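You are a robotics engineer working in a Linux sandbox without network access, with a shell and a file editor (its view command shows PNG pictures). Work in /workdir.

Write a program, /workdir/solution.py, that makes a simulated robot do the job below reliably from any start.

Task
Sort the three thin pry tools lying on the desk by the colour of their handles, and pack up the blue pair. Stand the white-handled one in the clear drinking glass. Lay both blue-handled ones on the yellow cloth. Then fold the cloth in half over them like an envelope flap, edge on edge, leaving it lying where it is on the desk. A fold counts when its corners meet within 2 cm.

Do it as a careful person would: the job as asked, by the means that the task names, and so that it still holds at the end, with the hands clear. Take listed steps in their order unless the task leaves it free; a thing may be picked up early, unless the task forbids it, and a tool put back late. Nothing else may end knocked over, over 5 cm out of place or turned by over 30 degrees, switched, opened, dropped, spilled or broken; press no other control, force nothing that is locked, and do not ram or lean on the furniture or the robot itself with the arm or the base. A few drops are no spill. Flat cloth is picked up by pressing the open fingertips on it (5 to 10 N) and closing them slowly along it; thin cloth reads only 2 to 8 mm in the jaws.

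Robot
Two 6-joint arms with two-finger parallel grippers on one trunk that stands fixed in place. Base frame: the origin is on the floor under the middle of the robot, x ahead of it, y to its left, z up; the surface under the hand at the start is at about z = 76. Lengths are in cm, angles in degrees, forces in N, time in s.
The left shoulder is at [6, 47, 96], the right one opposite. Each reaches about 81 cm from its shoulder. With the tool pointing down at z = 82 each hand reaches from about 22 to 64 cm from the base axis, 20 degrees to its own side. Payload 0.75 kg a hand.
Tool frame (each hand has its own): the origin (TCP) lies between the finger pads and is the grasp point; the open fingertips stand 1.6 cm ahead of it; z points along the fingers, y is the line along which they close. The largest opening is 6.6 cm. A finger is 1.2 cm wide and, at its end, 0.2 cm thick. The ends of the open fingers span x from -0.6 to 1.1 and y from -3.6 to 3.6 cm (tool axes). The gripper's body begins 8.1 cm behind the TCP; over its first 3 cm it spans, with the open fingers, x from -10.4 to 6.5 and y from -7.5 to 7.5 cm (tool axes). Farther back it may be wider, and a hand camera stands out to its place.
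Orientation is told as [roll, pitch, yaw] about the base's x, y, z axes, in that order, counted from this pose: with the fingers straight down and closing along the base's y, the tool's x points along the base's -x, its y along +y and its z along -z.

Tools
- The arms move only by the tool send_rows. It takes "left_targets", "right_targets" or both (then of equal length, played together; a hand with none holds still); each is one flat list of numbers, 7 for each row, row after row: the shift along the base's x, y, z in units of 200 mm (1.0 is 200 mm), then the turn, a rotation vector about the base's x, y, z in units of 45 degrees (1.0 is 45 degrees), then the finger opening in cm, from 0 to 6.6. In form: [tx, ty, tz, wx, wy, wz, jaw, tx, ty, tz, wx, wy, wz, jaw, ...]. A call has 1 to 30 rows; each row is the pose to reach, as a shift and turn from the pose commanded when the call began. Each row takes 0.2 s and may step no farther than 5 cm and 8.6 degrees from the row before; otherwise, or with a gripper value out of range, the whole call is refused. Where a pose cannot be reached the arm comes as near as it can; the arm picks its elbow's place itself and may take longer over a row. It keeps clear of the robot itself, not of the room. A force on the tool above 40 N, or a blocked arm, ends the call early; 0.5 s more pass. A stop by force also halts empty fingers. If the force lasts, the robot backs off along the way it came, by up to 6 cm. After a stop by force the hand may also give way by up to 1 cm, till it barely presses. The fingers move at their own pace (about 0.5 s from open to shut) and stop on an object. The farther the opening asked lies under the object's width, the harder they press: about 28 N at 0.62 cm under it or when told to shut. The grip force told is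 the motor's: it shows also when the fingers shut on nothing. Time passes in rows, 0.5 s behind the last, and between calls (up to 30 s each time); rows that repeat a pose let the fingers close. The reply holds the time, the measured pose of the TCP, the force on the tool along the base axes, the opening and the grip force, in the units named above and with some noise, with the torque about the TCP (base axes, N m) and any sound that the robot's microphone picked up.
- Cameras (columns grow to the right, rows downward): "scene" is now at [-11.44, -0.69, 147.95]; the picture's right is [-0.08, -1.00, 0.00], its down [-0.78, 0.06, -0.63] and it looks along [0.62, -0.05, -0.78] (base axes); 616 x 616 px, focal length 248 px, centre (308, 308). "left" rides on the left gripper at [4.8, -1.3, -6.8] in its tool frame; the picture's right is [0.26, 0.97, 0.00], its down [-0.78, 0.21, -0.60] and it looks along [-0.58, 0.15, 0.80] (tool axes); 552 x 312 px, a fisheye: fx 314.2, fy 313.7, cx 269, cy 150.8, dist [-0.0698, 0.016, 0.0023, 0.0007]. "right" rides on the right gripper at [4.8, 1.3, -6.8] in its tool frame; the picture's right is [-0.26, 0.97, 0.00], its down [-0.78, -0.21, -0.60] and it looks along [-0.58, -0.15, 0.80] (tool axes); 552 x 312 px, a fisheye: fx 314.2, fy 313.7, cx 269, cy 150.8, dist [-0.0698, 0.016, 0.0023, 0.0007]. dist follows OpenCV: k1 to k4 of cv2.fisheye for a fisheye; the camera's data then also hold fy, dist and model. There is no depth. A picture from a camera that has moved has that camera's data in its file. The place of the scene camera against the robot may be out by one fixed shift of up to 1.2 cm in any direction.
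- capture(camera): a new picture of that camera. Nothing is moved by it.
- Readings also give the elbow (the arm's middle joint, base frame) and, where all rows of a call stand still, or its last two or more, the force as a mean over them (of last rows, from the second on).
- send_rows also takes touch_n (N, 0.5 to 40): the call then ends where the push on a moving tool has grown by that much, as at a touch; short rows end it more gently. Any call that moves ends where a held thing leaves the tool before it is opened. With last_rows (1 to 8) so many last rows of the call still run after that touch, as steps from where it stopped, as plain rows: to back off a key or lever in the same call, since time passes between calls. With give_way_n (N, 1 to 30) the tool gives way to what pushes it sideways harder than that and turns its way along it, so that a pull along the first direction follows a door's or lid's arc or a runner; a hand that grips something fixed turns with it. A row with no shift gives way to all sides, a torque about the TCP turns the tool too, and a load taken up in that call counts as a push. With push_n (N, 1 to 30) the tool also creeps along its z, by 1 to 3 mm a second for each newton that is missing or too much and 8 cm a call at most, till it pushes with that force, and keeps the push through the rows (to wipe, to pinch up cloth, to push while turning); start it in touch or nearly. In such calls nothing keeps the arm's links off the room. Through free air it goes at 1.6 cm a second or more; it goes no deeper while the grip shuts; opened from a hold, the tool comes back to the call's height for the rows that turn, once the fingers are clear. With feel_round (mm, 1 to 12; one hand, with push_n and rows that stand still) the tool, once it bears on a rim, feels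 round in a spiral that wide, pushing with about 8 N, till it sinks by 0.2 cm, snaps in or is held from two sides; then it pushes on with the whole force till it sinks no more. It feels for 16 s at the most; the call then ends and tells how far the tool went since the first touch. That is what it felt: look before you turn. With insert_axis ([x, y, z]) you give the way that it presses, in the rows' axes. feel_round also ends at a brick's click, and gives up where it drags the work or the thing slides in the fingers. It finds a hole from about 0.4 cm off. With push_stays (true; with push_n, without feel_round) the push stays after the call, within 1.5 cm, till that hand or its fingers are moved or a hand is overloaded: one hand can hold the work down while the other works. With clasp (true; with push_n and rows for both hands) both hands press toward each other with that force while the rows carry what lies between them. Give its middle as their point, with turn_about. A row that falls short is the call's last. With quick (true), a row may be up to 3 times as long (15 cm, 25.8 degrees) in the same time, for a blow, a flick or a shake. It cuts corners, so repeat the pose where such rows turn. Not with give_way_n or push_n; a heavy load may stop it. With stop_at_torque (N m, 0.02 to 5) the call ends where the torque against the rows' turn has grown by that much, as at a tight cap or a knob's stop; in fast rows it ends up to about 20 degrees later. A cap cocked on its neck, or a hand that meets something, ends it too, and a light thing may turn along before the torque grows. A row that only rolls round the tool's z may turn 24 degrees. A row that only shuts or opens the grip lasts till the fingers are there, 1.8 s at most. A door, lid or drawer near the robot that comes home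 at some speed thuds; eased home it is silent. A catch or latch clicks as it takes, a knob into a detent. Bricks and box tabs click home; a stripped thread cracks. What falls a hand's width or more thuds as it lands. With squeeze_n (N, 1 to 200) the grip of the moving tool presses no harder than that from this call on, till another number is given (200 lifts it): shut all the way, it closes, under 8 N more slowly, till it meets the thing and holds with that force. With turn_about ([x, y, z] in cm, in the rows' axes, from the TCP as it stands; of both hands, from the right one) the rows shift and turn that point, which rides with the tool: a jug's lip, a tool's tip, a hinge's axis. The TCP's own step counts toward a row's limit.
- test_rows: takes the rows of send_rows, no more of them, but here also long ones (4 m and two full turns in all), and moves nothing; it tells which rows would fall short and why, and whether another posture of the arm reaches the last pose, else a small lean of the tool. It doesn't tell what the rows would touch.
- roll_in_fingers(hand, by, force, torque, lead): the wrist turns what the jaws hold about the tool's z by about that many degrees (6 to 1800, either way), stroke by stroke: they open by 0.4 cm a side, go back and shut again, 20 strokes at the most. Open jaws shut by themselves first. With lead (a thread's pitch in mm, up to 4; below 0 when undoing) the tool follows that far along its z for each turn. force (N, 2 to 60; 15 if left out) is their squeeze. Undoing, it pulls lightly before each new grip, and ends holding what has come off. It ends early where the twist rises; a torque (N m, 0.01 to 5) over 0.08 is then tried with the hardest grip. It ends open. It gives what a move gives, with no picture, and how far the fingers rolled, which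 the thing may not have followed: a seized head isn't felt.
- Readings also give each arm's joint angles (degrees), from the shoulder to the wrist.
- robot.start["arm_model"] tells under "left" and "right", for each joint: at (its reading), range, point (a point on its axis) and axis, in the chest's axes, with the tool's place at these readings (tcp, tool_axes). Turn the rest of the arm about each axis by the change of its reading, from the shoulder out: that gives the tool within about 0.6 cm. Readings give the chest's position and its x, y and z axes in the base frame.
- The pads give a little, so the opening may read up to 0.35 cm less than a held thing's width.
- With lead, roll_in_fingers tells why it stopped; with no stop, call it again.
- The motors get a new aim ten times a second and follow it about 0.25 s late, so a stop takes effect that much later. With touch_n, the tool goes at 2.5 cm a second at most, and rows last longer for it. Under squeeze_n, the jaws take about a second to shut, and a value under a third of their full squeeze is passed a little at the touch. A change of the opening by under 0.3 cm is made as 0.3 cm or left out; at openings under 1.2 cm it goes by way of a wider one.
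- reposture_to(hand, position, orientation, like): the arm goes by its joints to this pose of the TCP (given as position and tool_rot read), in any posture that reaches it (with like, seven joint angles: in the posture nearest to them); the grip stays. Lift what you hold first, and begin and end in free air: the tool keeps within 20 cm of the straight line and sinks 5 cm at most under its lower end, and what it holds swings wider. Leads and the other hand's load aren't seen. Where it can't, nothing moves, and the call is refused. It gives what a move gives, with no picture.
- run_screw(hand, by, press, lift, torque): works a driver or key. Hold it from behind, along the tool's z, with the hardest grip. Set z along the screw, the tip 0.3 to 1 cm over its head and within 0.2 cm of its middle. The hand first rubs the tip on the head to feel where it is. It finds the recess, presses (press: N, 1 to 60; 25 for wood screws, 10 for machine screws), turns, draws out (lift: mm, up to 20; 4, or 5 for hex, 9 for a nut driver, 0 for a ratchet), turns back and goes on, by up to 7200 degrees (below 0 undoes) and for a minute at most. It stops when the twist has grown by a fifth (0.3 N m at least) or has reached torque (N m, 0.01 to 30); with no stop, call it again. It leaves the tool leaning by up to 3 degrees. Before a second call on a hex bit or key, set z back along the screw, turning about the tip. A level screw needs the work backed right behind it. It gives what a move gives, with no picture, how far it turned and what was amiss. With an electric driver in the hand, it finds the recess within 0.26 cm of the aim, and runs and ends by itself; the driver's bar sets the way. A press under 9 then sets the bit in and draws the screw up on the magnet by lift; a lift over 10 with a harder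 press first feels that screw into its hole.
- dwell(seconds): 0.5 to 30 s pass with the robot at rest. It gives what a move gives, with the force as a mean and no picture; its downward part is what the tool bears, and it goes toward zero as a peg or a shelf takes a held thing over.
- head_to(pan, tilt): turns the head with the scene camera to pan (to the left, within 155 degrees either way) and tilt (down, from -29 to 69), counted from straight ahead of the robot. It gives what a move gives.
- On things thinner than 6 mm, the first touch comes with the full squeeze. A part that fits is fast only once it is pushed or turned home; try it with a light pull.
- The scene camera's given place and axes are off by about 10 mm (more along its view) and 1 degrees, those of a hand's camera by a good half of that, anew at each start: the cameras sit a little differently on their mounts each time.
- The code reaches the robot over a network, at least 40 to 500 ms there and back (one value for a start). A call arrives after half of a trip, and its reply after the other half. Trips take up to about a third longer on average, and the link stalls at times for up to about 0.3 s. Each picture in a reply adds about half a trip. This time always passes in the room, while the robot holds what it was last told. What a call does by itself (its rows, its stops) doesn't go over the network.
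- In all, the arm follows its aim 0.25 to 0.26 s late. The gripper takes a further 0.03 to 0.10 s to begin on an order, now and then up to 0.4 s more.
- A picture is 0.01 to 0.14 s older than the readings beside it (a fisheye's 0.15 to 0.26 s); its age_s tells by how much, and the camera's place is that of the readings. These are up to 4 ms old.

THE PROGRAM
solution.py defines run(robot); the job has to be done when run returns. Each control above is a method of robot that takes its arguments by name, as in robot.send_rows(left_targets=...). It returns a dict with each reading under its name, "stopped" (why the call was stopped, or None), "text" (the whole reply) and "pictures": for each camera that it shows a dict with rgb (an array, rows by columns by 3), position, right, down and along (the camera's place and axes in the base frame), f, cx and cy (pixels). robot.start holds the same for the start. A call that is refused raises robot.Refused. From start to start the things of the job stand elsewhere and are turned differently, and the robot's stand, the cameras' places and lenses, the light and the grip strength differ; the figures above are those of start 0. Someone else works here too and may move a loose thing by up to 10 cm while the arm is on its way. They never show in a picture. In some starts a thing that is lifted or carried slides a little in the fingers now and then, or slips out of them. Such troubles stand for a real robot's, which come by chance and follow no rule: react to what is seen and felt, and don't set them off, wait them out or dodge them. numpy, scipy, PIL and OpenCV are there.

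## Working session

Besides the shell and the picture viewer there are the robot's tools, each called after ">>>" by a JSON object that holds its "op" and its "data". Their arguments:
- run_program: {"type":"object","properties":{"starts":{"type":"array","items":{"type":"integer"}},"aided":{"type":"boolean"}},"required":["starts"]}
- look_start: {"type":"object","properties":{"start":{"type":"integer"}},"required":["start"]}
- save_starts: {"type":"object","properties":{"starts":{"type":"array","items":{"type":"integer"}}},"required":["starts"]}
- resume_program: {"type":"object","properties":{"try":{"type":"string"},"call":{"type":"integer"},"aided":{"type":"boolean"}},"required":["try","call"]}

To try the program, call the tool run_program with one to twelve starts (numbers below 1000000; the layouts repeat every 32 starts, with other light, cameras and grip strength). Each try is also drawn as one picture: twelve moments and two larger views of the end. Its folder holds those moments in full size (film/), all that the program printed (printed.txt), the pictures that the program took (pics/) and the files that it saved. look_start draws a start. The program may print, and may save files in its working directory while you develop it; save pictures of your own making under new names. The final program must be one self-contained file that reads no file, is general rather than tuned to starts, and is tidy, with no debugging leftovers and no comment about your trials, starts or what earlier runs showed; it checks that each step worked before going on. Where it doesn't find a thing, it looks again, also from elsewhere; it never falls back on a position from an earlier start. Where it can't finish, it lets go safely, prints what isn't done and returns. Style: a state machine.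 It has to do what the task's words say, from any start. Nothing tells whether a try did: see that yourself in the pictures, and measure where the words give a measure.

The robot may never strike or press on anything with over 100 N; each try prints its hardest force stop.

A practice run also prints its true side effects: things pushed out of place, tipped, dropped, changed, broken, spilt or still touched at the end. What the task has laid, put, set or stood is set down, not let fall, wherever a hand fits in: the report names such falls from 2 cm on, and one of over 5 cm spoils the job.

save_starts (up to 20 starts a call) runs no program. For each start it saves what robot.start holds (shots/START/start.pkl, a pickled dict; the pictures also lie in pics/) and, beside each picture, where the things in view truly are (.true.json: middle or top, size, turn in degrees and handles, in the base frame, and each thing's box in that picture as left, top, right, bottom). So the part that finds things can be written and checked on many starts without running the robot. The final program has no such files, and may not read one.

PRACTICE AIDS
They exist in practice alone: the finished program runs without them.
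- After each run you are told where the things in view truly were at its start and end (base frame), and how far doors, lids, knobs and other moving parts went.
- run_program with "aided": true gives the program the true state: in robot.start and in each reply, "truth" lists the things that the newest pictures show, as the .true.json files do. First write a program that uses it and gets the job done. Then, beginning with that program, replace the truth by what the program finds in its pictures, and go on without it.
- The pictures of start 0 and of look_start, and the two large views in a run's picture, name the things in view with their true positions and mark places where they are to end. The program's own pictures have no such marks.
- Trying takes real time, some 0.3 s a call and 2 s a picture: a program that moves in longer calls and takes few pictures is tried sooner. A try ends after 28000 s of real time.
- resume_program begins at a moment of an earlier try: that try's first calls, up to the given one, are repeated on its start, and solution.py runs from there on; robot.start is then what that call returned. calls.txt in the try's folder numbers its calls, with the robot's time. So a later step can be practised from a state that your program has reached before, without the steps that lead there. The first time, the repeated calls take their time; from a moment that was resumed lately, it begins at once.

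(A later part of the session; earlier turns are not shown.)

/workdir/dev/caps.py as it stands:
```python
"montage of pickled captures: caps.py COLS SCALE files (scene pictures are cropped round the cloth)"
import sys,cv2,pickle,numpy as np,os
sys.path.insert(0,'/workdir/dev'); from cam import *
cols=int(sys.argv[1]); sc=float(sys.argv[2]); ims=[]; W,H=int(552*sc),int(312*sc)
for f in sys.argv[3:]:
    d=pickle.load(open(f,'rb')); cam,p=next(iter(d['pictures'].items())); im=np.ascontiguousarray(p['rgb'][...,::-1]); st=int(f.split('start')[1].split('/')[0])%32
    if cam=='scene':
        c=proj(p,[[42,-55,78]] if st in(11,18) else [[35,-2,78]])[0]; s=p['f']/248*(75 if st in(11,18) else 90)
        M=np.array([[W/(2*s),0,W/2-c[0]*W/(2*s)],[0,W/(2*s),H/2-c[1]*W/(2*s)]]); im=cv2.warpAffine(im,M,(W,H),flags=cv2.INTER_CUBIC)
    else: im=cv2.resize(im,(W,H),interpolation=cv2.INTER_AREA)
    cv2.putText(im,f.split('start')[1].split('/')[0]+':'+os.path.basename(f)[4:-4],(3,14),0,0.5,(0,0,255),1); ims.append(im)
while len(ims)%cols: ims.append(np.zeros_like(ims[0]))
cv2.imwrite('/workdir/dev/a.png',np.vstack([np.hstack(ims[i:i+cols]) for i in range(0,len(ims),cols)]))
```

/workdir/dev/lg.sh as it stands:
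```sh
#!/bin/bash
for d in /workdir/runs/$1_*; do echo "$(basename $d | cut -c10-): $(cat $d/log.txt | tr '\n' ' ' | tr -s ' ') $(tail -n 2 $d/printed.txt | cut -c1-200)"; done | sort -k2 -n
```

>>> {"op": "run_program", "data": {"starts": [0,1,2,3,4,6,7,13,19,28,32,33], "aided": true}}

```text
start 0: the program ran to its end; ended at 89 s after 60 calls; force stops 0; side effects: none; picture: runs/023_start0/film.png
truly, at the start (base frame, cm): pry tool middle [30.3, 24.0, 76.4], turned -90.0 degrees; beaker top [47.5, 18.4, 77.2], turned -120.0 degrees; pry tool middle [30.3, 19.0, 76.4], turned -90.0 degrees; microfibre cloth middle [40.3, -7.3, 76.3], its own corners [[23.8, 9.7, 76.3], [23.5, -22.7, 76.4], [55.8, -23.5, 76.5], [56.0, 8.7, 76.7]], 100% lying open; pry tool middle [30.3, 14.0, 76.4], turned -90.0 degrees; right desk area top [40.2, -7.2, 76.0], turned -90.0 degrees; rinsing glass middle [47.5, 18.4, 80.6], turned -120.0 degrees; task lamp switch middle [54.6, -26.2, 78.8], slid to 0.0 (shut 0.0, open 0.7); joystick middle [66.9, 14.8, 89.3], turned to -0.0 degrees (shut 0.0, open -12.0); coin button middle [67.9, 27.0, 87.5], slid to -0.0 (shut 0.0, open 0.3); start button middle [64.6, 7.4, 81.1], slid to -0.0 (shut 0.0, open 0.3); select button middle [67.5, 2.4, 81.1], slid to -0.0 (shut 0.0, open 0.3); b button middle [72.7, 3.9, 85.8], slid to -0.0 (shut 0.0, open 0.3); arcade control panel middle [72.1, 8.9, 85.3], turned to -0.0 degrees (shut 0.0, open 75.0); screen link lead middle [78.6, 31.4, 98.8]; a button middle [74.9, 0.8, 86.0], slid to -0.0 (shut 0.0, open 0.3)
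truly, at the end (base frame, cm): pry tool middle [30.3, 24.0, 76.4], turned -90.0 degrees; pry tool middle [30.3, 19.0, 76.4], turned -90.0 degrees; microfibre cloth middle [30.2, -8.0, 76.6], its own corners [[23.0, 8.3, 76.3], [23.1, -24.0, 76.4], [21.1, -23.2, 76.1], [22.3, 8.4, 76.7]], 53% lying open; pry tool middle [30.3, 14.0, 76.4], turned -90.0 degrees; right desk area top [40.2, -7.2, 76.0], turned -90.0 degrees; rinsing glass middle [47.5, 18.4, 80.6], turned -120.0 degrees; joystick middle [66.9, 14.8, 89.3], turned to -0.0 degrees (shut 0.0, open -12.0); blue nippers middle [63.2, 45.8, 76.7], turned -129.0 degrees; circuit board middle [65.9, 39.8, 76.9], turned -38.0 degrees
truly, parts that move: task lamp switch slides from 0 (shut) to 7 (open) mm: 0 at the start, 0 to 0 on the way, 0 at the end; joystick turns from 0 (shut) to -12 (open) degrees: -0 at the start, -0 to -0 on the way, -0 at the end; coin button slides from 0 (shut) to 3 (open) mm: -0 at the start, -0 to -0 on the way, -0 at the end; start button slides from 0 (shut) to 3 (open) mm: -0 at the start, -0 to -0 on the way, -0 at the end; select button slides from 0 (shut) to 3 (open) mm: -0 at the start, -0 to -0 on the way, -0 at the end; b button slides from 0 (shut) to 3 (open) mm: -0 at the start, -0 to -0 on the way, -0 at the end; arcade control panel turns from 0 (shut) to 75 (open) degrees: -0 at the start, -0 to -0 on the way, -0 at the end; a button slides from 0 (shut) to 3 (open) mm: -0 at the start, -0 to -0 on the way, -0 at the end

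start 1: the program ran to its end; ended at 97 s after 59 calls; force stops 0; side effects: none; picture: runs/023_start1/film.png
truly, at the start (base frame, cm): pry tool middle [30.3, 24.0, 76.4], turned -90.0 degrees; beaker top [46.5, 26.8, 77.2], turned 30.0 degrees; pry tool middle [30.3, 19.0, 76.4], turned -90.0 degrees; microfibre cloth middle [40.3, -7.3, 76.3], its own corners [[23.8, 9.7, 76.3], [23.5, -22.7, 76.4], [55.8, -23.5, 76.5], [56.0, 8.7, 76.7]], 100% lying open; pry tool middle [30.3, 14.0, 76.4], turned -90.0 degrees; right desk area top [40.2, -7.2, 76.0], turned -90.0 degrees; rinsing glass middle [46.5, 26.8, 80.6], turned 30.0 degrees; joystick middle [66.9, 14.8, 89.3], turned to -0.0 degrees (shut 0.0, open -12.0); coin button middle [67.9, 27.0, 87.5], slid to -0.0 (shut 0.0, open 0.3); task lamp switch middle [54.6, -26.2, 78.8], slid to 0.0 (shut 0.0, open 0.7); start button middle [64.6, 7.4, 81.1], slid to -0.0 (shut 0.0, open 0.3); select button middle [67.5, 2.4, 81.1], slid to -0.0 (shut 0.0, open 0.3); b button middle [72.7, 3.9, 85.8], slid to -0.0 (shut 0.0, open 0.3); screen link lead middle [78.6, 31.4, 98.8]; arcade control panel middle [72.1, 8.9, 85.3], turned to -0.0 degrees (shut 0.0, open 75.0); nippers handle middle [60.3, 46.7, 76.7], turned to -0.0 degrees (shut 0.0, open 14.0)
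truly, at the end (base frame, cm): pry tool middle [30.3, 24.0, 76.4], turned -90.0 degrees; beaker top [46.5, 26.8, 77.2], turned 30.0 degrees; pry tool middle [30.3, 19.0, 76.4], turned -90.0 degrees; microfibre cloth middle [29.7, -1.0, 76.6], its own corners [[20.2, 13.8, 74.9], [24.7, -18.2, 76.4], [23.1, -16.4, 77.7], [20.5, 14.9, 77.0]], 53% lying open; pry tool middle [30.2, 15.6, 76.3], turned 91.0 degrees; right desk area top [40.2, -7.2, 76.0], turned -90.0 degrees; rinsing glass middle [46.5, 26.8, 80.6], turned 30.0 degrees; joystick middle [66.9, 14.8, 89.3], turned to -0.0 degrees (shut 0.0, open -12.0); nippers handle middle [60.3, 46.7, 76.7], turned to -0.0 degrees (shut 0.0, open 14.0); blue nippers middle [63.2, 45.8, 76.7], turned -129.0 degrees; circuit board middle [65.9, 39.8, 76.9], turned -38.0 degrees
truly, parts that move: joystick turns from 0 (shut) to -12 (open) degrees: -0 at the start, -0 to -0 on the way, -0 at the end; coin button slides from 0 (shut) to 3 (open) mm: -0 at the start, -0 to -0 on the way, -0 at the end; task lamp switch slides from 0 (shut) to 7 (open) mm: 0 at the start, 0 to 0 on the way, 0 at the end; start button slides from 0 (shut) to 3 (open) mm: -0 at the start, -0 to -0 on the way, -0 at the end; select button slides from 0 (shut) to 3 (open) mm: -0 at the start, -0 to -0 on the way, -0 at the end; b button slides from 0 (shut) to 3 (open) mm: -0 at the start, -0 to -0 on the way, -0 at the end; arcade control panel turns from 0 (shut) to 75 (open) degrees: -0 at the start, -0 to -0 on the way, -0 at the end; nippers handle turns from 0 (shut) to 14 (open) degrees: -0 at the start, -0 to -0 on the way, -0 at the end

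start 2: the program crashed; ended at 66 s after 43 calls; force stops 0; side effects: cloth is still touched; picture: runs/023_start2/film.png
truly, at the start (base frame, cm): pry tool middle [30.3, 24.0, 76.4], turned -90.0 degrees; beaker top [45.8, 24.4, 77.2], turned -28.0 degrees; pry tool middle [30.3, 19.0, 76.4], turned -90.0 degrees; microfibre cloth middle [40.3, -7.3, 76.3], its own corners [[23.8, 9.7, 76.3], [23.5, -22.7, 76.4], [55.8, -23.5, 76.5], [56.0, 8.8, 76.7]], 100% lying open; pry tool middle [30.3, 14.0, 76.4], turned -90.0 degrees; right desk area top [40.2, -7.2, 76.0], turned -90.0 degrees; rinsing glass middle [45.8, 24.4, 80.6], turned -28.0 degrees; joystick middle [66.9, 14.8, 89.3], turned to -0.0 degrees (shut 0.0, open -12.0); start button middle [64.6, 7.4, 81.1], slid to -0.0 (shut 0.0, open 0.3); coin button middle [67.9, 27.0, 87.5], slid to -0.0 (shut 0.0, open 0.3); select button middle [67.5, 2.5, 81.1], slid to -0.0 (shut 0.0, open 0.3); b button middle [72.7, 3.9, 85.8], slid to -0.0 (shut 0.0, open 0.3); arcade control panel middle [72.1, 8.9, 85.3], turned to -0.0 degrees (shut 0.0, open 75.0); a button middle [74.9, 0.8, 86.0], slid to -0.0 (shut 0.0, open 0.3); r button middle [76.2, -2.8, 85.6], slid to -0.0 (shut 0.0, open 0.3); y button middle [75.7, 5.8, 87.4], slid to -0.0 (shut 0.0, open 0.3)
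truly, at the end (base frame, cm): pry tool middle [30.3, 24.0, 76.4], turned -90.0 degrees; beaker top [45.8, 24.4, 77.2], turned -28.0 degrees; pry tool middle [30.3, 19.0, 76.4], turned -90.0 degrees; microfibre cloth middle [40.8, -6.9, 76.4], its own corners [[24.4, 9.5, 76.3], [24.9, -22.9, 76.4], [57.1, -21.9, 76.5], [51.7, 8.4, 78.1]], 98% lying open; pry tool middle [30.3, 14.0, 76.4], turned -90.0 degrees; right desk area top [40.2, -7.2, 76.0], turned -90.0 degrees; task lamp switch middle [54.6, -26.2, 78.8], slid to 0.0 (shut 0.0, open 0.7); select button middle [67.5, 2.5, 81.1], slid to -0.0 (shut 0.0, open 0.3); rinsing glass middle [45.8, 24.4, 80.6], turned -28.0 degrees; joystick middle [66.9, 14.8, 89.3], turned to -0.0 degrees (shut 0.0, open -12.0); arcade control panel middle [72.1, 8.9, 85.3], turned to -0.0 degrees (shut 0.0, open 75.0); usb extension cable middle [73.3, -17.7, 76.9], turned 149.0 degrees; b button middle [72.7, 3.9, 85.8], slid to -0.0 (shut 0.0, open 0.3); a button middle [74.9, 0.8, 86.0], slid to -0.0 (shut 0.0, open 0.3); y button middle [75.7, 5.8, 87.4], slid to -0.0 (shut 0.0, open 0.3); r button middle [76.2, -2.8, 85.6], slid to -0.0 (shut 0.0, open 0.3)
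truly, parts that move: joystick turns from 0 (shut) to -12 (open) degrees: -0 at the start, -0 to -0 on the way, -0 at the end; start button slides from 0 (shut) to 3 (open) mm: -0 at the start, -0 to -0 on the way, -0 at the end; coin button slides from 0 (shut) to 3 (open) mm: -0 at the start, -0 to -0 on the way, -0 at the end; select button slides from 0 (shut) to 3 (open) mm: -0 at the start, -0 to -0 on the way, -0 at the end; b button slides from 0 (shut) to 3 (open) mm: -0 at the start, -0 to -0 on the way, -0 at the end; arcade control panel turns from 0 (shut) to 75 (open) degrees: -0 at the start, -0 to -0 on the way, -0 at the end; a button slides from 0 (shut) to 3 (open) mm: -0 at the start, -0 to -0 on the way, -0 at the end; r button slides from 0 (shut) to 3 (open) mm: -0 at the start, -0 to -0 on the way, -0 at the end
Traceback (most recent call last):
  File "solution.py", line 578, in run
    try: _run(robot)
         ~~~~^^^^^^^
  File "solution.py", line 552, in run
    g.play({h:P[h][:20] for h in S}); g.cloth('peak'); g.play({h:P[h][20:37]+P[h][36:37] for h in S}); c=g.cloth('near'); lows={}
    ~~~~~~^^^^^^^^^^^^^^^^^^^^^^^^^^
  File "solution.py", line 168, in play
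    raise Setback(trouble)
<run_path>.Setback: stopped in row 5 (right hand): the held thing left the tool; the commanded pose is now the measured one

start 3: the program ran to its end; ended at 106 s after 60 calls; force stops 0; side effects: none; picture: runs/023_start3/film.png
truly, at the start (base frame, cm): pry tool middle [30.3, 24.0, 76.4], turned -90.0 degrees; beaker top [42.7, 26.3, 77.2], turned -88.0 degrees; pry tool middle [30.3, 19.0, 76.4], turned -90.0 degrees; microfibre cloth middle [40.3, -7.3, 76.3], its own corners [[23.8, 9.7, 76.3], [23.5, -22.7, 76.4], [55.8, -23.5, 76.5], [56.0, 8.8, 76.7]], 100% lying open; pry tool middle [30.3, 14.0, 76.4], turned -90.0 degrees; right desk area top [40.2, -7.2, 76.0], turned -90.0 degrees; rinsing glass middle [42.7, 26.3, 80.6], turned -88.0 degrees; task lamp switch middle [54.6, -26.2, 78.8], slid to 0.0 (shut 0.0, open 0.7); start button middle [64.6, 7.4, 81.1], slid to -0.0 (shut 0.0, open 0.3); joystick middle [66.9, 14.8, 89.3], turned to -0.0 degrees (shut 0.0, open -12.0); select button middle [67.5, 2.5, 81.1], slid to -0.0 (shut 0.0, open 0.3); coin button middle [67.9, 27.0, 87.5], slid to -0.0 (shut 0.0, open 0.3); b button middle [72.7, 3.9, 85.8], slid to -0.0 (shut 0.0, open 0.3); arcade control panel middle [72.1, 8.9, 85.3], turned to -0.0 degrees (shut 0.0, open 75.0); a button middle [74.9, 0.8, 86.0], slid to -0.0 (shut 0.0, open 0.3); r button middle [76.2, -2.8, 85.6], slid to -0.0 (shut 0.0, open 0.3)
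truly, at the end (base frame, cm): pry tool middle [30.3, 24.0, 76.4], turned -90.0 degrees; beaker top [42.7, 26.3, 77.2], turned -88.0 degrees; pry tool middle [30.3, 19.0, 76.4], turned -90.0 degrees; microfibre cloth middle [31.9, -3.4, 76.6], its own corners [[22.5, 12.8, 76.3], [24.4, -19.5, 76.4], [25.4, -19.6, 77.4], [24.3, 12.1, 78.1]], 52% lying open; pry tool middle [30.3, 14.0, 76.4], turned -90.0 degrees; right desk area top [40.2, -7.2, 76.0], turned -90.0 degrees; rinsing glass middle [42.7, 26.3, 80.6], turned -88.0 degrees; joystick middle [66.9, 14.8, 89.3], turned to -0.0 degrees (shut 0.0, open -12.0); monitor power button middle [73.3, -39.6, 100.6], slid to -0.0 (shut 0.0, open 0.2); blue nippers middle [63.2, 45.8, 76.7], turned -129.0 degrees; circuit board middle [65.9, 39.8, 76.9], turned -38.0 degrees
truly, parts that move: task lamp switch slides from 0 (shut) to 7 (open) mm: 0 at the start, 0 to 0 on the way, 0 at the end; start button slides from 0 (shut) to 3 (open) mm: -0 at the start, -0 to -0 on the way, -0 at the end; joystick turns from 0 (shut) to -12 (open) degrees: -0 at the start, -0 to -0 on the way, -0 at the end; select button slides from 0 (shut) to 3 (open) mm: -0 at the start, -0 to -0 on the way, -0 at the end; coin button slides from 0 (shut) to 3 (open) mm: -0 at the start, -0 to -0 on the way, -0 at the end; b button slides from 0 (shut) to 3 (open) mm: -0 at the start, -0 to -0 on the way, -0 at the end; arcade control panel turns from 0 (shut) to 75 (open) degrees: -0 at the start, -0 to -0 on the way, -0 at the end; a button slides from 0 (shut) to 3 (open) mm: -0 at the start, -0 to -0 on the way, -0 at the end

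start 4: the program ran to its end; ended at 114 s after 57 calls; force stops 0; side effects: none; picture: runs/023_start4/film.png
truly, at the start (base frame, cm): pry tool middle [30.3, 24.0, 76.4], turned -90.0 degrees; beaker top [47.6, 23.1, 77.2], turned -37.0 degrees; pry tool middle [30.3, 19.0, 76.4], turned -90.0 degrees; microfibre cloth middle [40.3, -7.3, 76.3], its own corners [[23.8, 9.7, 76.3], [23.5, -22.7, 76.4], [55.8, -23.5, 76.5], [56.0, 8.8, 76.7]], 100% lying open; pry tool middle [30.3, 14.0, 76.4], turned -90.0 degrees; right desk area top [40.2, -7.2, 76.0], turned -90.0 degrees; rinsing glass middle [47.6, 23.1, 80.6], turned -37.0 degrees; coin button middle [67.9, 27.0, 87.5], slid to -0.0 (shut 0.0, open 0.3); joystick middle [66.9, 14.8, 89.3], turned to -0.0 degrees (shut 0.0, open -12.0); nippers handle middle [60.3, 46.7, 76.7], turned to -0.0 degrees (shut 0.0, open 14.0); blue nippers middle [63.2, 45.8, 76.7], turned -129.0 degrees; circuit board middle [65.9, 39.8, 76.9], turned -38.0 degrees; screen link lead middle [78.6, 31.4, 98.8]; video plug middle [69.1, 42.5, 76.8], turned -38.0 degrees; board power plug middle [70.2, 41.0, 76.7], turned -38.0 degrees; start button middle [64.6, 7.4, 81.1], slid to -0.0 (shut 0.0, open 0.3)
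truly, at the end (base frame, cm): pry tool middle [30.3, 24.0, 76.4], turned -90.0 degrees; beaker top [47.6, 23.1, 77.2], turned -37.0 degrees; pry tool middle [30.3, 19.0, 76.4], turned -90.0 degrees; microfibre cloth middle [32.3, -3.7, 76.6], its own corners [[23.2, 11.7, 76.3], [26.5, -20.4, 76.4], [25.0, -19.2, 77.6], [23.8, 12.0, 78.2]], 53% lying open; pry tool middle [30.3, 14.0, 76.4], turned -90.0 degrees; right desk area top [40.2, -7.2, 76.0], turned -90.0 degrees; rinsing glass middle [47.6, 23.1, 80.6], turned -37.0 degrees; task lamp switch middle [54.6, -26.2, 78.8], slid to 0.0 (shut 0.0, open 0.7); joystick middle [66.9, 14.8, 89.3], turned to -0.0 degrees (shut 0.0, open -12.0); nippers handle middle [60.3, 46.7, 76.7], turned to -0.0 degrees (shut 0.0, open 14.0); blue nippers middle [63.2, 45.8, 76.7], turned -129.0 degrees; circuit board middle [65.9, 39.8, 76.9], turned -38.0 degrees
truly, parts that move: coin button slides from 0 (shut) to 3 (open) mm: -0 at the start, -0 to -0 on the way, -0 at the end; joystick turns from 0 (shut) to -12 (open) degrees: -0 at the start, -0 to -0 on the way, -0 at the end; nippers handle turns from 0 (shut) to 14 (open) degrees: -0 at the start, -0 to -0 on the way, -0 at the end; start button slides from 0 (shut) to 3 (open) mm: -0 at the start, -0 to -0 on the way, -0 at the end; select button slides from 0 (shut) to 3 (open) mm: -0 at the start, -0 to -0 on the way, -0 at the end; arcade control panel turns from 0 (shut) to 75 (open) degrees: -0 at the start, -0 to -0 on the way, -0 at the end; b button slides from 0 (shut) to 3 (open) mm: -0 at the start, -0 to -0 on the way, -0 at the end; a button slides from 0 (shut) to 3 (open) mm: -0 at the start, -0 to -0 on the way, -0 at the end

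start 6: the program ran to its end; ended at 90 s after 58 calls; force stops 0; side effects: none; picture: runs/023_start6/film.png
truly, at the start (base frame, cm): pry tool middle [30.3, 24.0, 76.4], turned -90.0 degrees; beaker top [48.2, 25.9, 77.2], turned 95.0 degrees; pry tool middle [30.3, 19.0, 76.4], turned -90.0 degrees; microfibre cloth middle [40.3, -7.3, 76.3], its own corners [[23.8, 9.7, 76.3], [23.5, -22.7, 76.4], [55.8, -23.5, 76.5], [56.0, 8.8, 76.7]], 100% lying open; pry tool middle [30.3, 14.0, 76.4], turned -90.0 degrees; right desk area top [40.2, -7.2, 76.0], turned -90.0 degrees; rinsing glass middle [48.2, 25.9, 80.6], turned 95.0 degrees; task lamp switch middle [54.6, -26.2, 78.8], slid to 0.0 (shut 0.0, open 0.7); start button middle [64.6, 7.4, 81.1], slid to -0.0 (shut 0.0, open 0.3); select button middle [67.5, 2.5, 81.1], slid to -0.0 (shut 0.0, open 0.3); joystick middle [66.9, 14.8, 89.3], turned to -0.0 degrees (shut 0.0, open -12.0); b button middle [72.7, 3.9, 85.8], slid to -0.0 (shut 0.0, open 0.3); coin button middle [67.9, 27.0, 87.5], slid to -0.0 (shut 0.0, open 0.3); arcade control panel middle [72.1, 8.9, 85.3], turned to -0.0 degrees (shut 0.0, open 75.0); a button middle [74.9, 0.8, 86.0], slid to -0.0 (shut 0.0, open 0.3); r button middle [76.2, -2.8, 85.6], slid to -0.0 (shut 0.0, open 0.3)
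truly, at the end (base frame, cm): pry tool middle [30.3, 24.0, 76.4], turned -90.0 degrees; beaker top [48.2, 25.9, 77.2], turned 95.0 degrees; pry tool middle [30.3, 19.0, 76.4], turned -90.0 degrees; microfibre cloth middle [31.5, -3.8, 76.6], its own corners [[22.2, 12.6, 76.3], [23.3, -19.8, 76.4], [24.5, -19.7, 76.9], [24.5, 12.5, 77.0]], 52% lying open; pry tool middle [30.3, 14.0, 76.4], turned -90.0 degrees; right desk area top [40.2, -7.2, 76.0], turned -90.0 degrees; rinsing glass middle [48.2, 25.9, 80.6], turned 95.0 degrees; joystick middle [66.9, 14.8, 89.3], turned to -0.0 degrees (shut 0.0, open -12.0); circuit board middle [65.9, 39.8, 76.9], turned -38.0 degrees
truly, parts that move: task lamp switch slides from 0 (shut) to 7 (open) mm: 0 at the start, 0 to 0 on the way, 0 at the end; start button slides from 0 (shut) to 3 (open) mm: -0 at the start, -0 to -0 on the way, -0 at the end; select button slides from 0 (shut) to 3 (open) mm: -0 at the start, -0 to -0 on the way, -0 at the end; joystick turns from 0 (shut) to -12 (open) degrees: -0 at the start, -0 to -0 on the way, -0 at the end; b button slides from 0 (shut) to 3 (open) mm: -0 at the start, -0 to -0 on the way, -0 at the end; coin button slides from 0 (shut) to 3 (open) mm: -0 at the start, -0 to -0 on the way, -0 at the end; arcade control panel turns from 0 (shut) to 75 (open) degrees: -0 at the start, -0 to -0 on the way, -0 at the end; a button slides from 0 (shut) to 3 (open) mm: -0 at the start, -0 to -0 on the way, -0 at the end

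start 7: the program ran to its end; ended at 78 s after 59 calls; force stops 0; side effects: none; picture: runs/023_start7/film.png
truly, at the start (base frame, cm): pry tool middle [30.3, 24.0, 76.4], turned -90.0 degrees; beaker top [46.4, 25.4, 77.2], turned 50.0 degrees; pry tool middle [30.3, 19.0, 76.4], turned -90.0 degrees; microfibre cloth middle [40.3, -7.3, 76.3], its own corners [[23.8, 9.7, 76.3], [23.5, -22.7, 76.4], [55.8, -23.5, 76.5], [56.0, 8.8, 76.7]], 100% lying open; pry tool middle [30.3, 14.0, 76.4], turned -90.0 degrees; right desk area top [40.2, -7.2, 76.0], turned -90.0 degrees; rinsing glass middle [46.4, 25.4, 80.6], turned 50.0 degrees; coin button middle [67.9, 27.0, 87.5], slid to -0.0 (shut 0.0, open 0.3); nippers handle middle [60.3, 46.7, 76.7], turned to -0.0 degrees (shut 0.0, open 14.0); blue nippers middle [63.2, 45.8, 76.7], turned -129.0 degrees; task lamp switch middle [54.6, -26.2, 78.8], slid to 0.0 (shut 0.0, open 0.7); circuit board middle [65.9, 39.8, 76.9], turned -38.0 degrees; joystick middle [66.9, 14.8, 89.3], turned to -0.0 degrees (shut 0.0, open -12.0); screen link lead middle [78.6, 31.4, 98.8]; video plug middle [69.1, 42.5, 76.8], turned -38.0 degrees; start button middle [64.6, 7.4, 81.1], slid to -0.0 (shut 0.0, open 0.3)
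truly, at the end (base frame, cm): pry tool middle [30.3, 24.0, 76.4], turned -90.0 degrees; beaker top [46.4, 25.4, 77.2], turned 50.0 degrees; pry tool middle [30.3, 19.0, 76.4], turned -90.0 degrees; microfibre cloth middle [31.9, -5.4, 76.7], its own corners [[22.6, 10.2, 76.3], [25.9, -22.0, 76.4], [25.2, -20.3, 78.6], [25.8, 10.1, 77.7]], 50% lying open; pry tool middle [30.3, 14.0, 76.4], turned -90.0 degrees; right desk area top [40.2, -7.2, 76.0], turned -90.0 degrees; rinsing glass middle [46.4, 25.4, 80.6], turned 50.0 degrees; joystick middle [66.9, 14.8, 89.3], turned to -0.0 degrees (shut 0.0, open -12.0); monitor power button middle [73.3, -39.6, 100.6], slid to -0.0 (shut 0.0, open 0.2); nippers handle middle [60.3, 46.7, 76.7], turned to -0.0 degrees (shut 0.0, open 14.0); blue nippers middle [63.2, 45.8, 76.7], turned -129.0 degrees; circuit board middle [65.9, 39.8, 76.9], turned -38.0 degrees
truly, parts that move: coin button slides from 0 (shut) to 3 (open) mm: -0 at the start, -0 to -0 on the way, -0 at the end; nippers handle turns from 0 (shut) to 14 (open) degrees: -0 at the start, -0 to -0 on the way, -0 at the end; task lamp switch slides from 0 (shut) to 7 (open) mm: 0 at the start, 0 to 0 on the way, 0 at the end; joystick turns from 0 (shut) to -12 (open) degrees: -0 at the start, -0 to -0 on the way, -0 at the end; start button slides from 0 (shut) to 3 (open) mm: -0 at the start, -0 to -0 on the way, -0 at the end; monitor power button slides from 0 (shut) to 2 (open) mm: -0 at the start, -0 to -0 on the way, -0 at the end; select button slides from 0 (shut) to 3 (open) mm: -0 at the start, -0 to -0 on the way, -0 at the end; b button slides from 0 (shut) to 3 (open) mm: -0 at the start, -0 to -0 on the way, -0 at the end

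start 13: the program ran to its end; ended at 86 s after 61 calls; force stops 0; side effects: none; picture: runs/023_start13/film.png
truly, at the start (base frame, cm): pry tool middle [30.3, 24.0, 76.4], turned -90.0 degrees; beaker top [43.3, 19.8, 77.2], turned 85.0 degrees; pry tool middle [30.3, 19.0, 76.4], turned -90.0 degrees; microfibre cloth middle [40.3, -7.3, 76.3], its own corners [[23.8, 9.7, 76.3], [23.5, -22.7, 76.4], [55.8, -23.5, 76.5], [56.0, 8.8, 76.7]], 100% lying open; pry tool middle [30.3, 14.0, 76.4], turned -90.0 degrees; right desk area top [40.2, -7.2, 76.0], turned -90.0 degrees; rinsing glass middle [43.3, 19.8, 80.6], turned 85.0 degrees; joystick middle [66.9, 14.8, 89.3], turned to -0.0 degrees (shut 0.0, open -12.0); start button middle [64.6, 7.4, 81.1], slid to -0.0 (shut 0.0, open 0.3); coin button middle [67.9, 27.0, 87.5], slid to -0.0 (shut 0.0, open 0.3); select button middle [67.5, 2.5, 81.1], slid to -0.0 (shut 0.0, open 0.3); b button middle [72.7, 3.9, 85.8], slid to -0.0 (shut 0.0, open 0.3); arcade control panel middle [72.1, 8.9, 85.3], turned to -0.0 degrees (shut 0.0, open 75.0); a button middle [74.9, 0.8, 86.0], slid to -0.0 (shut 0.0, open 0.3); r button middle [76.2, -2.8, 85.6], slid to -0.0 (shut 0.0, open 0.3); y button middle [75.7, 5.8, 87.4], slid to -0.0 (shut 0.0, open 0.3)
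truly, at the end (base frame, cm): pry tool middle [30.3, 24.0, 76.4], turned -90.0 degrees; beaker top [43.3, 19.8, 77.2], turned 85.0 degrees; pry tool middle [30.3, 19.0, 76.4], turned -90.0 degrees; microfibre cloth middle [31.2, -3.2, 76.6], its own corners [[21.9, 12.7, 76.3], [24.5, -19.6, 76.4], [24.3, -18.4, 78.0], [24.2, 11.6, 78.9]], 52% lying open; pry tool middle [30.3, 14.0, 76.4], turned -90.0 degrees; right desk area top [40.2, -7.2, 76.0], turned -90.0 degrees; rinsing glass middle [43.3, 19.8, 80.6], turned 85.0 degrees; task lamp switch middle [54.6, -26.2, 78.8], slid to 0.0 (shut 0.0, open 0.7); joystick middle [66.9, 14.8, 89.3], turned to -0.0 degrees (shut 0.0, open -12.0); nippers handle middle [60.3, 46.7, 76.7], turned to -0.0 degrees (shut 0.0, open 14.0); blue nippers middle [63.2, 45.8, 76.7], turned -129.0 degrees; circuit board middle [65.9, 39.8, 76.9], turned -38.0 degrees; wall lamp button middle [63.0, -61.1, 98.2], slid to -0.0 (shut 0.0, open 0.3)
truly, parts that move: joystick turns from 0 (shut) to -12 (open) degrees: -0 at the start, -0 to -0 on the way, -0 at the end; start button slides from 0 (shut) to 3 (open) mm: -0 at the start, -0 to -0 on the way, -0 at the end; coin button slides from 0 (shut) to 3 (open) mm: -0 at the start, -0 to -0 on the way, -0 at the end; select button slides from 0 (shut) to 3 (open) mm: -0 at the start, -0 to -0 on the way, -0 at the end; b button slides from 0 (shut) to 3 (open) mm: -0 at the start, -0 to -0 on the way, -0 at the end; arcade control panel turns from 0 (shut) to 75 (open) degrees: -0 at the start, -0 to -0 on the way, -0 at the end; a button slides from 0 (shut) to 3 (open) mm: -0 at the start, -0 to -0 on the way, -0 at the end; r button slides from 0 (shut) to 3 (open) mm: -0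 at the start, -0 to -0 on the way, -0 at the end

start 19: the program crashed; ended at 58 s after 41 calls; force stops 0; side effects: cloth is still touched; picture: runs/023_start19/film.png
truly, at the start (base frame, cm): pry tool middle [30.3, 24.0, 76.4], turned -90.0 degrees; beaker top [46.0, 24.5, 77.2], turned -146.0 degrees; pry tool middle [30.3, 19.0, 76.4], turned -90.0 degrees; microfibre cloth middle [40.3, -7.3, 76.3], its own corners [[23.8, 9.7, 76.3], [23.5, -22.7, 76.4], [55.8, -23.5, 76.5], [56.0, 8.8, 76.7]], 100% lying open; pry tool middle [30.3, 14.0, 76.4], turned -90.0 degrees; right desk area top [40.2, -7.2, 76.0], turned -90.0 degrees; rinsing glass middle [46.0, 24.5, 80.6], turned -146.0 degrees; joystick middle [66.9, 14.8, 89.3], turned to -0.0 degrees (shut 0.0, open -12.0); coin button middle [67.9, 27.0, 87.5], slid to -0.0 (shut 0.0, open 0.3); task lamp switch middle [54.6, -26.2, 78.8], slid to 0.0 (shut 0.0, open 0.7); start button middle [64.6, 7.4, 81.1], slid to -0.0 (shut 0.0, open 0.3); select button middle [67.5, 2.5, 81.1], slid to -0.0 (shut 0.0, open 0.3); screen link lead middle [78.6, 31.4, 98.8]; arcade control panel middle [72.1, 8.9, 85.3], turned to -0.0 degrees (shut 0.0, open 75.0); circuit board middle [65.9, 39.8, 76.9], turned -38.0 degrees; nippers handle middle [60.3, 46.7, 76.7], turned to -0.0 degrees (shut 0.0, open 14.0)
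truly, at the end (base frame, cm): pry tool middle [30.3, 24.0, 76.4], turned -90.0 degrees; pry tool middle [30.3, 19.0, 76.4], turned -90.0 degrees; microfibre cloth middle [40.7, -6.6, 76.5], its own corners [[24.6, 10.1, 76.3], [24.5, -22.3, 76.4], [56.7, -21.8, 76.6], [50.7, 8.0, 80.6]], 97% lying open; pry tool middle [30.3, 14.0, 76.4], turned -90.0 degrees; right desk area top [40.2, -7.2, 76.0], turned -90.0 degrees; task lamp switch middle [54.6, -26.2, 78.8], slid to 0.0 (shut 0.0, open 0.7); start button middle [64.6, 7.4, 81.1], slid to -0.0 (shut 0.0, open 0.3); select button middle [67.5, 2.5, 81.1], slid to -0.0 (shut 0.0, open 0.3); rinsing glass middle [46.0, 24.5, 80.6], turned -146.0 degrees; joystick middle [66.9, 14.8, 89.3], turned to -0.0 degrees (shut 0.0, open -12.0); arcade control panel middle [72.1, 8.9, 85.3], turned to -0.0 degrees (shut 0.0, open 75.0); usb extension cable middle [73.3, -17.7, 76.9], turned 149.0 degrees; a button middle [74.9, 0.8, 86.0], slid to -0.0 (shut 0.0, open 0.3); r button middle [76.2, -2.8, 85.6], slid to -0.0 (shut 0.0, open 0.3); l button middle [79.1, -0.9, 87.2], slid to -0.0 (shut 0.0, open 0.3); arcade cabinet middle [75.9, 10.3, 95.9], turned -60.0 degrees
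truly, parts that move: joystick turns from 0 (shut) to -12 (open) degrees: -0 at the start, -0 to -0 on the way, -0 at the end; coin button slides from 0 (shut) to 3 (open) mm: -0 at the start, -0 to -0 on the way, -0 at the end; task lamp switch slides from 0 (shut) to 7 (open) mm: 0 at the start, 0 to 0 on the way, 0 at the end; start button slides from 0 (shut) to 3 (open) mm: -0 at the start, -0 to -0 on the way, -0 at the end; select button slides from 0 (shut) to 3 (open) mm: -0 at the start, -0 to -0 on the way, -0 at the end; arcade control panel turns from 0 (shut) to 75 (open) degrees: -0 at the start, -0 to -0 on the way, -0 at the end; nippers handle turns from 0 (shut) to 14 (open) degrees: -0 at the start, -0 to -0 on the way, -0 at the end; b button slides from 0 (shut) to 3 (open) mm: -0 at the start, -0 to -0 on the way, -0 at the end
Traceback (most recent call last):
  File "solution.py", line 578, in run
    try: _run(robot)
         ~~~~^^^^^^^
  File "solution.py", line 552, in run
    g.play({h:P[h][:20] for h in S}); g.cloth('peak'); g.play({h:P[h][20:37]+P[h][36:37] for h in S}); c=g.cloth('near'); lows={}
    ~~~~~~^^^^^^^^^^^^^^^^^^^^^^^^^^
  File "solution.py", line 168, in play
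    raise Setback(trouble)
<run_path>.Setback: stopped in row 7 (right hand): the held thing left the tool; the commanded pose is now the measured one

start 28: the program ran to its end; ended at 97 s after 64 calls; force stops 0; side effects: none; picture: runs/023_start28/film.png
truly, at the start (base frame, cm): pry tool middle [30.3, 24.0, 76.4], turned -90.0 degrees; beaker top [48.1, 23.3, 77.2], turned 142.0 degrees; pry tool middle [30.3, 19.0, 76.4], turned -90.0 degrees; microfibre cloth middle [40.3, -7.3, 76.3], its own corners [[23.8, 9.7, 76.3], [23.5, -22.7, 76.4], [55.8, -23.5, 76.5], [56.0, 8.7, 76.7]], 100% lying open; pry tool middle [30.3, 14.0, 76.4], turned -90.0 degrees; right desk area top [40.2, -7.2, 76.0], turned -90.0 degrees; rinsing glass middle [48.1, 23.3, 80.6], turned 142.0 degrees; coin button middle [67.9, 27.0, 87.5], slid to -0.0 (shut 0.0, open 0.3); nippers handle middle [60.3, 46.7, 76.7], turned to -0.0 degrees (shut 0.0, open 14.0); blue nippers middle [63.2, 45.8, 76.7], turned -129.0 degrees; circuit board middle [65.9, 39.8, 76.9], turned -38.0 degrees; joystick middle [66.9, 14.8, 89.3], turned to -0.0 degrees (shut 0.0, open -12.0); video plug middle [69.1, 42.5, 76.8], turned -38.0 degrees; board power plug middle [70.2, 40.9, 76.7], turned -38.0 degrees; barrel plug middle [71.9, 36.7, 76.7], turned -139.0 degrees; screen link lead middle [78.6, 31.4, 98.8]
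truly, at the end (base frame, cm): pry tool middle [30.3, 24.0, 76.4], turned -90.0 degrees; beaker top [48.1, 23.3, 77.2], turned 142.0 degrees; pry tool middle [30.3, 19.0, 76.4], turned -90.0 degrees; microfibre cloth middle [30.3, -4.0, 76.6], its own corners [[21.4, 12.1, 76.3], [23.7, -20.2, 76.4], [23.5, -20.1, 78.0], [21.3, 11.4, 77.9]], 52% lying open; pry tool middle [30.3, 14.0, 76.4], turned -90.0 degrees; right desk area top [40.2, -7.2, 76.0], turned -90.0 degrees; rinsing glass middle [48.1, 23.3, 80.6], turned 142.0 degrees; joystick middle [66.9, 14.8, 89.3], turned to -0.0 degrees (shut 0.0, open -12.0); nippers handle middle [60.3, 46.7, 76.7], turned to -0.0 degrees (shut 0.0, open 14.0); blue nippers middle [63.2, 45.8, 76.7], turned -129.0 degrees; circuit board middle [65.9, 39.8, 76.9], turned -38.0 degrees
truly, parts that move: coin button slides from 0 (shut) to 3 (open) mm: -0 at the start, -0 to -0 on the way, -0 at the end; nippers handle turns from 0 (shut) to 14 (open) degrees: -0 at the start, -0 to -0 on the way, -0 at the end; joystick turns from 0 (shut) to -12 (open) degrees: -0 at the start, -0 to -0 on the way, -0 at the end; select button slides from 0 (shut) to 3 (open) mm: -0 at the start, -0 to -0 on the way, -0 at the end; b button slides from 0 (shut) to 3 (open) mm: -0 at the start, -0 to -0 on the way, -0 at the end; arcade control panel turns from 0 (shut) to 75 (open) degrees: -0 at the start, -0 to -0 on the way, -0 at the end; a button slides from 0 (shut) to 3 (open) mm: -0 at the start, -0 to -0 on the way, -0 at the end; y button slides from 0 (shut) to 3 (open) mm: -0 at the start, -0 to -0 on the way, -0 at the end

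start 32: the program ran to its end; ended at 106 s after 66 calls; force stops 0; side effects: none; picture: runs/023_start32/film.png
truly, at the start (base frame, cm): pry tool middle [30.3, 24.0, 76.4], turned -90.0 degrees; beaker top [47.5, 18.4, 77.2], turned -120.0 degrees; pry tool middle [30.3, 19.0, 76.4], turned -90.0 degrees; microfibre cloth middle [40.3, -7.3, 76.3], its own corners [[23.8, 9.7, 76.3], [23.5, -22.7, 76.4], [55.8, -23.5, 76.5], [56.0, 8.8, 76.7]], 100% lying open; pry tool middle [30.3, 14.0, 76.4], turned -90.0 degrees; right desk area top [40.2, -7.2, 76.0], turned -90.0 degrees; coin button middle [67.9, 27.0, 87.5], slid to -0.0 (shut 0.0, open 0.3); rinsing glass middle [47.5, 18.4, 80.6], turned -120.0 degrees; nippers handle middle [60.3, 46.7, 76.7], turned to -0.0 degrees (shut 0.0, open 14.0); blue nippers middle [63.2, 45.8, 76.7], turned -129.0 degrees; circuit board middle [65.9, 39.8, 76.9], turned -38.0 degrees; joystick middle [66.9, 14.8, 89.3], turned to -0.0 degrees (shut 0.0, open -12.0); screen link lead middle [78.6, 31.4, 98.8]; video plug middle [69.1, 42.5, 76.8], turned -38.0 degrees; board power plug middle [70.2, 41.0, 76.7], turned -38.0 degrees; barrel plug middle [71.9, 36.7, 76.7], turned -139.0 degrees
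truly, at the end (base frame, cm): pry tool middle [30.3, 24.0, 76.4], turned -90.0 degrees; beaker top [47.4, 18.4, 77.2], turned -122.0 degrees; pry tool middle [30.3, 19.0, 76.4], turned -90.0 degrees; microfibre cloth middle [35.1, 2.9, 76.8], its own corners [[24.2, 16.6, 76.3], [26.8, -15.6, 76.4], [51.8, 0.2, 76.3], [30.5, 16.6, 77.6]], 60% lying open; pry tool middle [28.8, 17.2, 76.3], turned -89.0 degrees; right desk area top [40.2, -7.2, 76.0], turned -90.0 degrees; rinsing glass middle [47.4, 18.4, 80.6], turned -122.0 degrees; coin button middle [67.9, 27.0, 87.5], slid to -0.0 (shut 0.0, open 0.3); joystick middle [66.9, 14.8, 89.3], turned to -0.0 degrees (shut 0.0, open -12.0); nippers handle middle [60.3, 46.7, 76.7], turned to -0.0 degrees (shut 0.0, open 14.0); blue nippers middle [63.2, 45.8, 76.7], turned -129.0 degrees; circuit board middle [65.9, 39.8, 76.9], turned -38.0 degrees
truly, parts that move: coin button slides from 0 (shut) to 3 (open) mm: -0 at the start, -0 to -0 on the way, -0 at the end; nippers handle turns from 0 (shut) to 14 (open) degrees: -0 at the start, -0 to -0 on the way, -0 at the end; joystick turns from 0 (shut) to -12 (open) degrees: -0 at the start, -0 to -0 on the way, -0 at the end; wall lamp button slides from 0 (shut) to 3 (open) mm: -0 at the start, -0 to -0 on the way, -0 at the end; start button slides from 0 (shut) to 3 (open) mm: -0 at the start, -0 to -0 on the way, -0 at the end; select button slides from 0 (shut) to 3 (open) mm: -0 at the start, -0 to -0 on the way, -0 at the end; b button slides from 0 (shut) to 3 (open) mm: -0 at the start, -0 to -0 on the way, -0 at the end; arcade control panel turns from 0 (shut) to 75 (open) degrees: -0 at the start, -0 to -0 on the way, -0 at the end

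start 33: the program crashed; ended at 61 s after 43 calls; force stops 0; side effects: cloth is still touched; picture: runs/023_start33/film.png
truly, at the start (base frame, cm): pry tool middle [30.3, 24.0, 76.4], turned -90.0 degrees; beaker top [46.5, 26.8, 77.2], turned 30.0 degrees; pry tool middle [30.3, 19.0, 76.4], turned -90.0 degrees; microfibre cloth middle [40.3, -7.3, 76.3], its own corners [[23.8, 9.7, 76.3], [23.5, -22.7, 76.4], [55.8, -23.5, 76.5], [56.0, 8.8, 76.7]], 100% lying open; pry tool middle [30.3, 14.0, 76.4], turned -90.0 degrees; right desk area top [40.2, -7.2, 76.0], turned -90.0 degrees; rinsing glass middle [46.5, 26.8, 80.6], turned 30.0 degrees; joystick middle [66.9, 14.8, 89.3], turned to -0.0 degrees (shut 0.0, open -12.0); coin button middle [67.9, 27.0, 87.5], slid to -0.0 (shut 0.0, open 0.3); task lamp switch middle [54.6, -26.2, 78.8], slid to 0.0 (shut 0.0, open 0.7); start button middle [64.6, 7.4, 81.1], slid to -0.0 (shut 0.0, open 0.3)
truly, at the end (base frame, cm): pry tool middle [30.3, 24.0, 76.4], turned -90.0 degrees; beaker top [46.5, 26.8, 77.2], turned 30.0 degrees; pry tool middle [30.3, 19.0, 76.4], turned -90.0 degrees; microfibre cloth middle [41.9, -4.0, 76.5], its own corners [[25.3, 12.1, 76.3], [26.1, -20.2, 76.4], [58.1, -18.6, 76.5], [52.5, 10.6, 78.3]], 97% lying open; pry tool middle [30.3, 14.0, 76.4], turned -90.0 degrees; right desk area top [40.2, -7.2, 76.0], turned -90.0 degrees; task lamp switch middle [54.6, -26.2, 78.8], slid to 0.0 (shut 0.0, open 0.7); start button middle [64.6, 7.4, 81.1], slid to -0.0 (shut 0.0, open 0.3); select button middle [67.5, 2.5, 81.1], slid to -0.0 (shut 0.0, open 0.3); rinsing glass middle [46.5, 26.8, 80.6], turned 30.0 degrees; arcade control panel middle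 [72.1, 8.9, 85.3], turned to -0.0 degrees (shut 0.0, open 75.0); usb extension cable middle [73.3, -17.7, 76.9], turned 149.0 degrees; b button middle [72.7, 3.9, 85.8], slid to -0.0 (shut 0.0, open 0.3); y button middle [75.7, 5.8, 87.4], slid to -0.0 (shut 0.0, open 0.3); a button middle [74.9, 0.8, 86.0], slid to -0.0 (shut 0.0, open 0.3); x button middle [77.9, 2.7, 87.5], slid to -0.0 (shut 0.0, open 0.3)
truly, parts that move: joystick turns from 0 (shut) to -12 (open) degrees: -0 at the start, -0 to -0 on the way, -0 at the end; coin button slides from 0 (shut) to 3 (open) mm: -0 at the start, -0 to -0 on the way, -0 at the end; task lamp switch slides from 0 (shut) to 7 (open) mm: 0 at the start, 0 to 0 on the way, 0 at the end; start button slides from 0 (shut) to 3 (open) mm: -0 at the start, -0 to -0 on the way, -0 at the end; nippers handle turns from 0 (shut) to 14 (open) degrees: -0 at the start, -0 to -0 on the way, -0 at the end; select button slides from 0 (shut) to 3 (open) mm: -0 at the start, -0 to -0 on the way, -0 at the end; b button slides from 0 (shut) to 3 (open) mm: -0 at the start, -0 to -0 on the way, -0 at the end; arcade control panel turns from 0 (shut) to 75 (open) degrees: -0 at the start, -0 to -0 on the way, -0 at the end
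Traceback (most recent call last):
  File "solution.py", line 578, in run
    try: _run(robot)
         ~~~~^^^^^^^
  File "solution.py", line 552, in run
    g.play({h:P[h][:20] for h in S}); g.cloth('peak'); g.play({h:P[h][20:37]+P[h][36:37] for h in S}); c=g.cloth('near'); lows={}
    ~~~~~~^^^^^^^^^^^^^^^^^^^^^^^^^^
  File "solution.py", line 168, in play
    raise Setback(trouble)
<run_path>.Setback: stopped in row 6 (right hand): the held thing left the tool; the commanded pose is now the measured one
```

```bash
cd /workdir; dev/lg.sh 023 | cut -c1-420; python3 dev/caps.py 6 0.5 runs/023_start{0,1,2,19}/cap_*pressed*.pkl runs/023_start{0,1}/cap_*{pinched,peak}*.pkl runs/023_start{0,1,3,4,6,7,13,28}/cap_*end*.pkl
```

```text
4: 0 {} NOCORNER left NOCAL right pinch off [ 0.3 -0.2] [0.3 0.2] gap 0.38 0.65 z 76.3 76.3 NOLOW left 1 rel [ 2.8 -2.7 78.1] [ 3. 3.1 78.4] held [ 5.5 -3. 1.3] [3.1 3.8 0.8] END [0.6 0.3 1.9] [-1.5 1.2 1.2] 2.0 2.3 low [23.2 11.7] [ 26.5 -20.4]  
<run_path>.Setback: stopped in row 5 (right hand): the held thing left the tool; the commanded pose is now the measured one
<run_path>.Setback: stopped in row 6 (right hand): the held thing left the tool; the commanded pose is now the measured one
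<run_path>.Setback: stopped in row 7 (right hand): the held thing left the tool; the commanded pose is now the measured one
13: 1 {'sweep': 5} NOCORNER left NOCORNER right pinch off [ 0.4 -0.2] [0.5 0.1] gap 0.4 0.34 z 76.3 76.4 rel [ 2.9 -3. 78.4] [ 2.8 2.9 78.2] held [ 3.7 -3. 1.8] [2.7 2.7 1.8] swept [-0.5 1.1 76.7] [-0.9 -0.9 77.2] END [ 2.3 -1.1 2.6] [-0.2 1.2 1.6] 3.6 2.0 low [21.9 12.7] [ 24.5 -19.6]  
33: 2 {'out': 90} NOCORNER left NOCORNER right pinch off [ 0.4 -0.2] [0.4 0.2] gap 0.45 0.72 z 76.3 76.3      raise Setback(trouble)
1: 3 {'out': 90, 'sweep': 5} NOCORNER left NOCORNER right pinch off [ 0.3 -0.1] [0.3 0.2] gap 0.56 0.56 z 76.3 76.3 NOLOW left 0 NOLOW left 1 rel [ 2.9 -3. 78.3] [ 2.8 3.1 78.3] held [ 6.5 -3.4 1.4] [3.4 3.8 1.5] swept [-0.4 0.8 77.1] [-0.7 -1. 77.1] END [0.3 1.1 2.1] [-1.6 1.8 1.3] 2.4 2.7 low [20.2 13.8] [ 24.7 -18.2]  
28: 4 {'gam': 60, 'out': 25, 'sweep': 5} NOCORNER left NOCORNER right pinch off [ 0.4 -0.2] [0.4 0.1] gap 0.65 0.65 z 76.3 76.3 NOLOW left 0 rel [ 3. -3. 78.3] [ 3. 3. 78.3] held [ 4.3 -3. 1.5] [3.5 4. 1.4] swept [-0.4 1.1 76.7] [-0.7 -1. 77.1] END [-0.1 -0.7 1.6] [-0.2 0.1 1.6] 1.7 1.6 low [21.4 12.1] [ 23.7 -20.2]  
0: 5 {'gam': 60, 'out': 60, 'sweep': 5} NOCORNER left pinch off [ 0.3 -0.2] [0.3 0.2] gap 0.52 0.67 z 76.5 76.3 NOLOW left 1 rel [ 3. -3. 78.3] [ 2.9 3.1 78.4] held [ 5.8 -3.7 1. ] [3.2 4.5 1.6] swept [-0.7 1.1 76.6] [-0.5 -0.9 77.3] END [-0.7 0.1 0.4] [-2. 0.8 -0.3] 0.8 2.2 low [23. 8.3] [ 23.1 -24. ]  
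7: 6 {'gam': 60, 'out': 100} NOCAL left NOCAL right pinch off [ 0.2 -0.3] [0.3 0.2] gap 0.38 0.41 z 76.3 76.3 NOLOW right 0 NOLOW left 0 NOLOW right 1 NOLOW left 1 rel [ 2.9 -2.9 79. ] [ 3.1 2.8 78.3] held [ 4.9 -3.1 2.4] [2.3 3.3 1.6] END [ 3.2 -0.1 1.4] [-0.7 1.7 2.2] 3.5 2.9 low [22.6 10.2] [ 25.9 -22. ]  
19: 7 {'out': 135} NOCORNER left pinch off [ 0.3 -0.1] [0.2 0.2] gap 0.32 0.52 z 76.9 76.3      raise Setback(trouble)
3: 8 {'gam': 30, 'out': 60, 'sweep': 5} NOCAL left NOCORNER left NOCAL right pinch off [ 0.4 -0.3] [0.2 0.1] gap 0.36 0.36 z 76.5 76.8 rel [ 2.9 -3. 78.4] [ 3. 3. 78.2] held [ 3.7 -2.6 2. ] [3.3 2.6 2.1] swept [-0.7 0.9 76.7] [-0.8 -1. 77.1] END [ 1.8 -0.7 1.8] [ 1. -0.1 1. ] 2.6 1.4 low [22.5 12.8] [ 24.4 -19.5]  
2: 9 {'jaw': 2.5, 'out': 60, 'sweep': 5} NOCORNER left NOCORNER right pinch off [ 0.4 -0.1] [0.5 0.2] gap 0.47 0.51 z 76.3 76.3      raise Setback(trouble)
32: 10 {'out': -45, 'sweep': 5} NOCAL left NOCORNER left NOCAL right NOCORNER right NOCORNER right pinch off [ 0.9 -0.3] [0.3 0.1] gap 0.39 0.0 z 76.7 76.5 NOLOW right 0 NOLOW left 0 NOLOW right 1 NOLOW left 1 rel [ 3. -3.1 78.3] [ 2.9 3. 78.3] held [ 6. -0.4 1.2] [25.9 14.6 0.2] swept [-0.6 0.9 76.9] [-0.6 -1. 77. ] END [6.3 0. 1.3] [25. 15.8 -0.1] 6.4 29.6 low [24.2 16.6] [ 26.8 -15.6]  
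6: 11 {'out': 60, 'inset': -0.4, 'sweep': 5} NOCAL right pinch off [ 0.1 -0.2] [0.3 0.2] gap 0.25 0.25 z 77.4 77.0 rel [ 3.1 -3. 78.4] [ 3.1 3.1 78.4] held [ 3.1 -3.1 2.9] [3.6 3.7 2.5] swept [-0.6 1. 76.8] [-0.6 -0.8 77.1] END [ 2.3 -0.1 0.7] [1.2 0.1 0.5] 2.4 1.3 low [22.2 12.6] [ 23.3 -19.8]  
```

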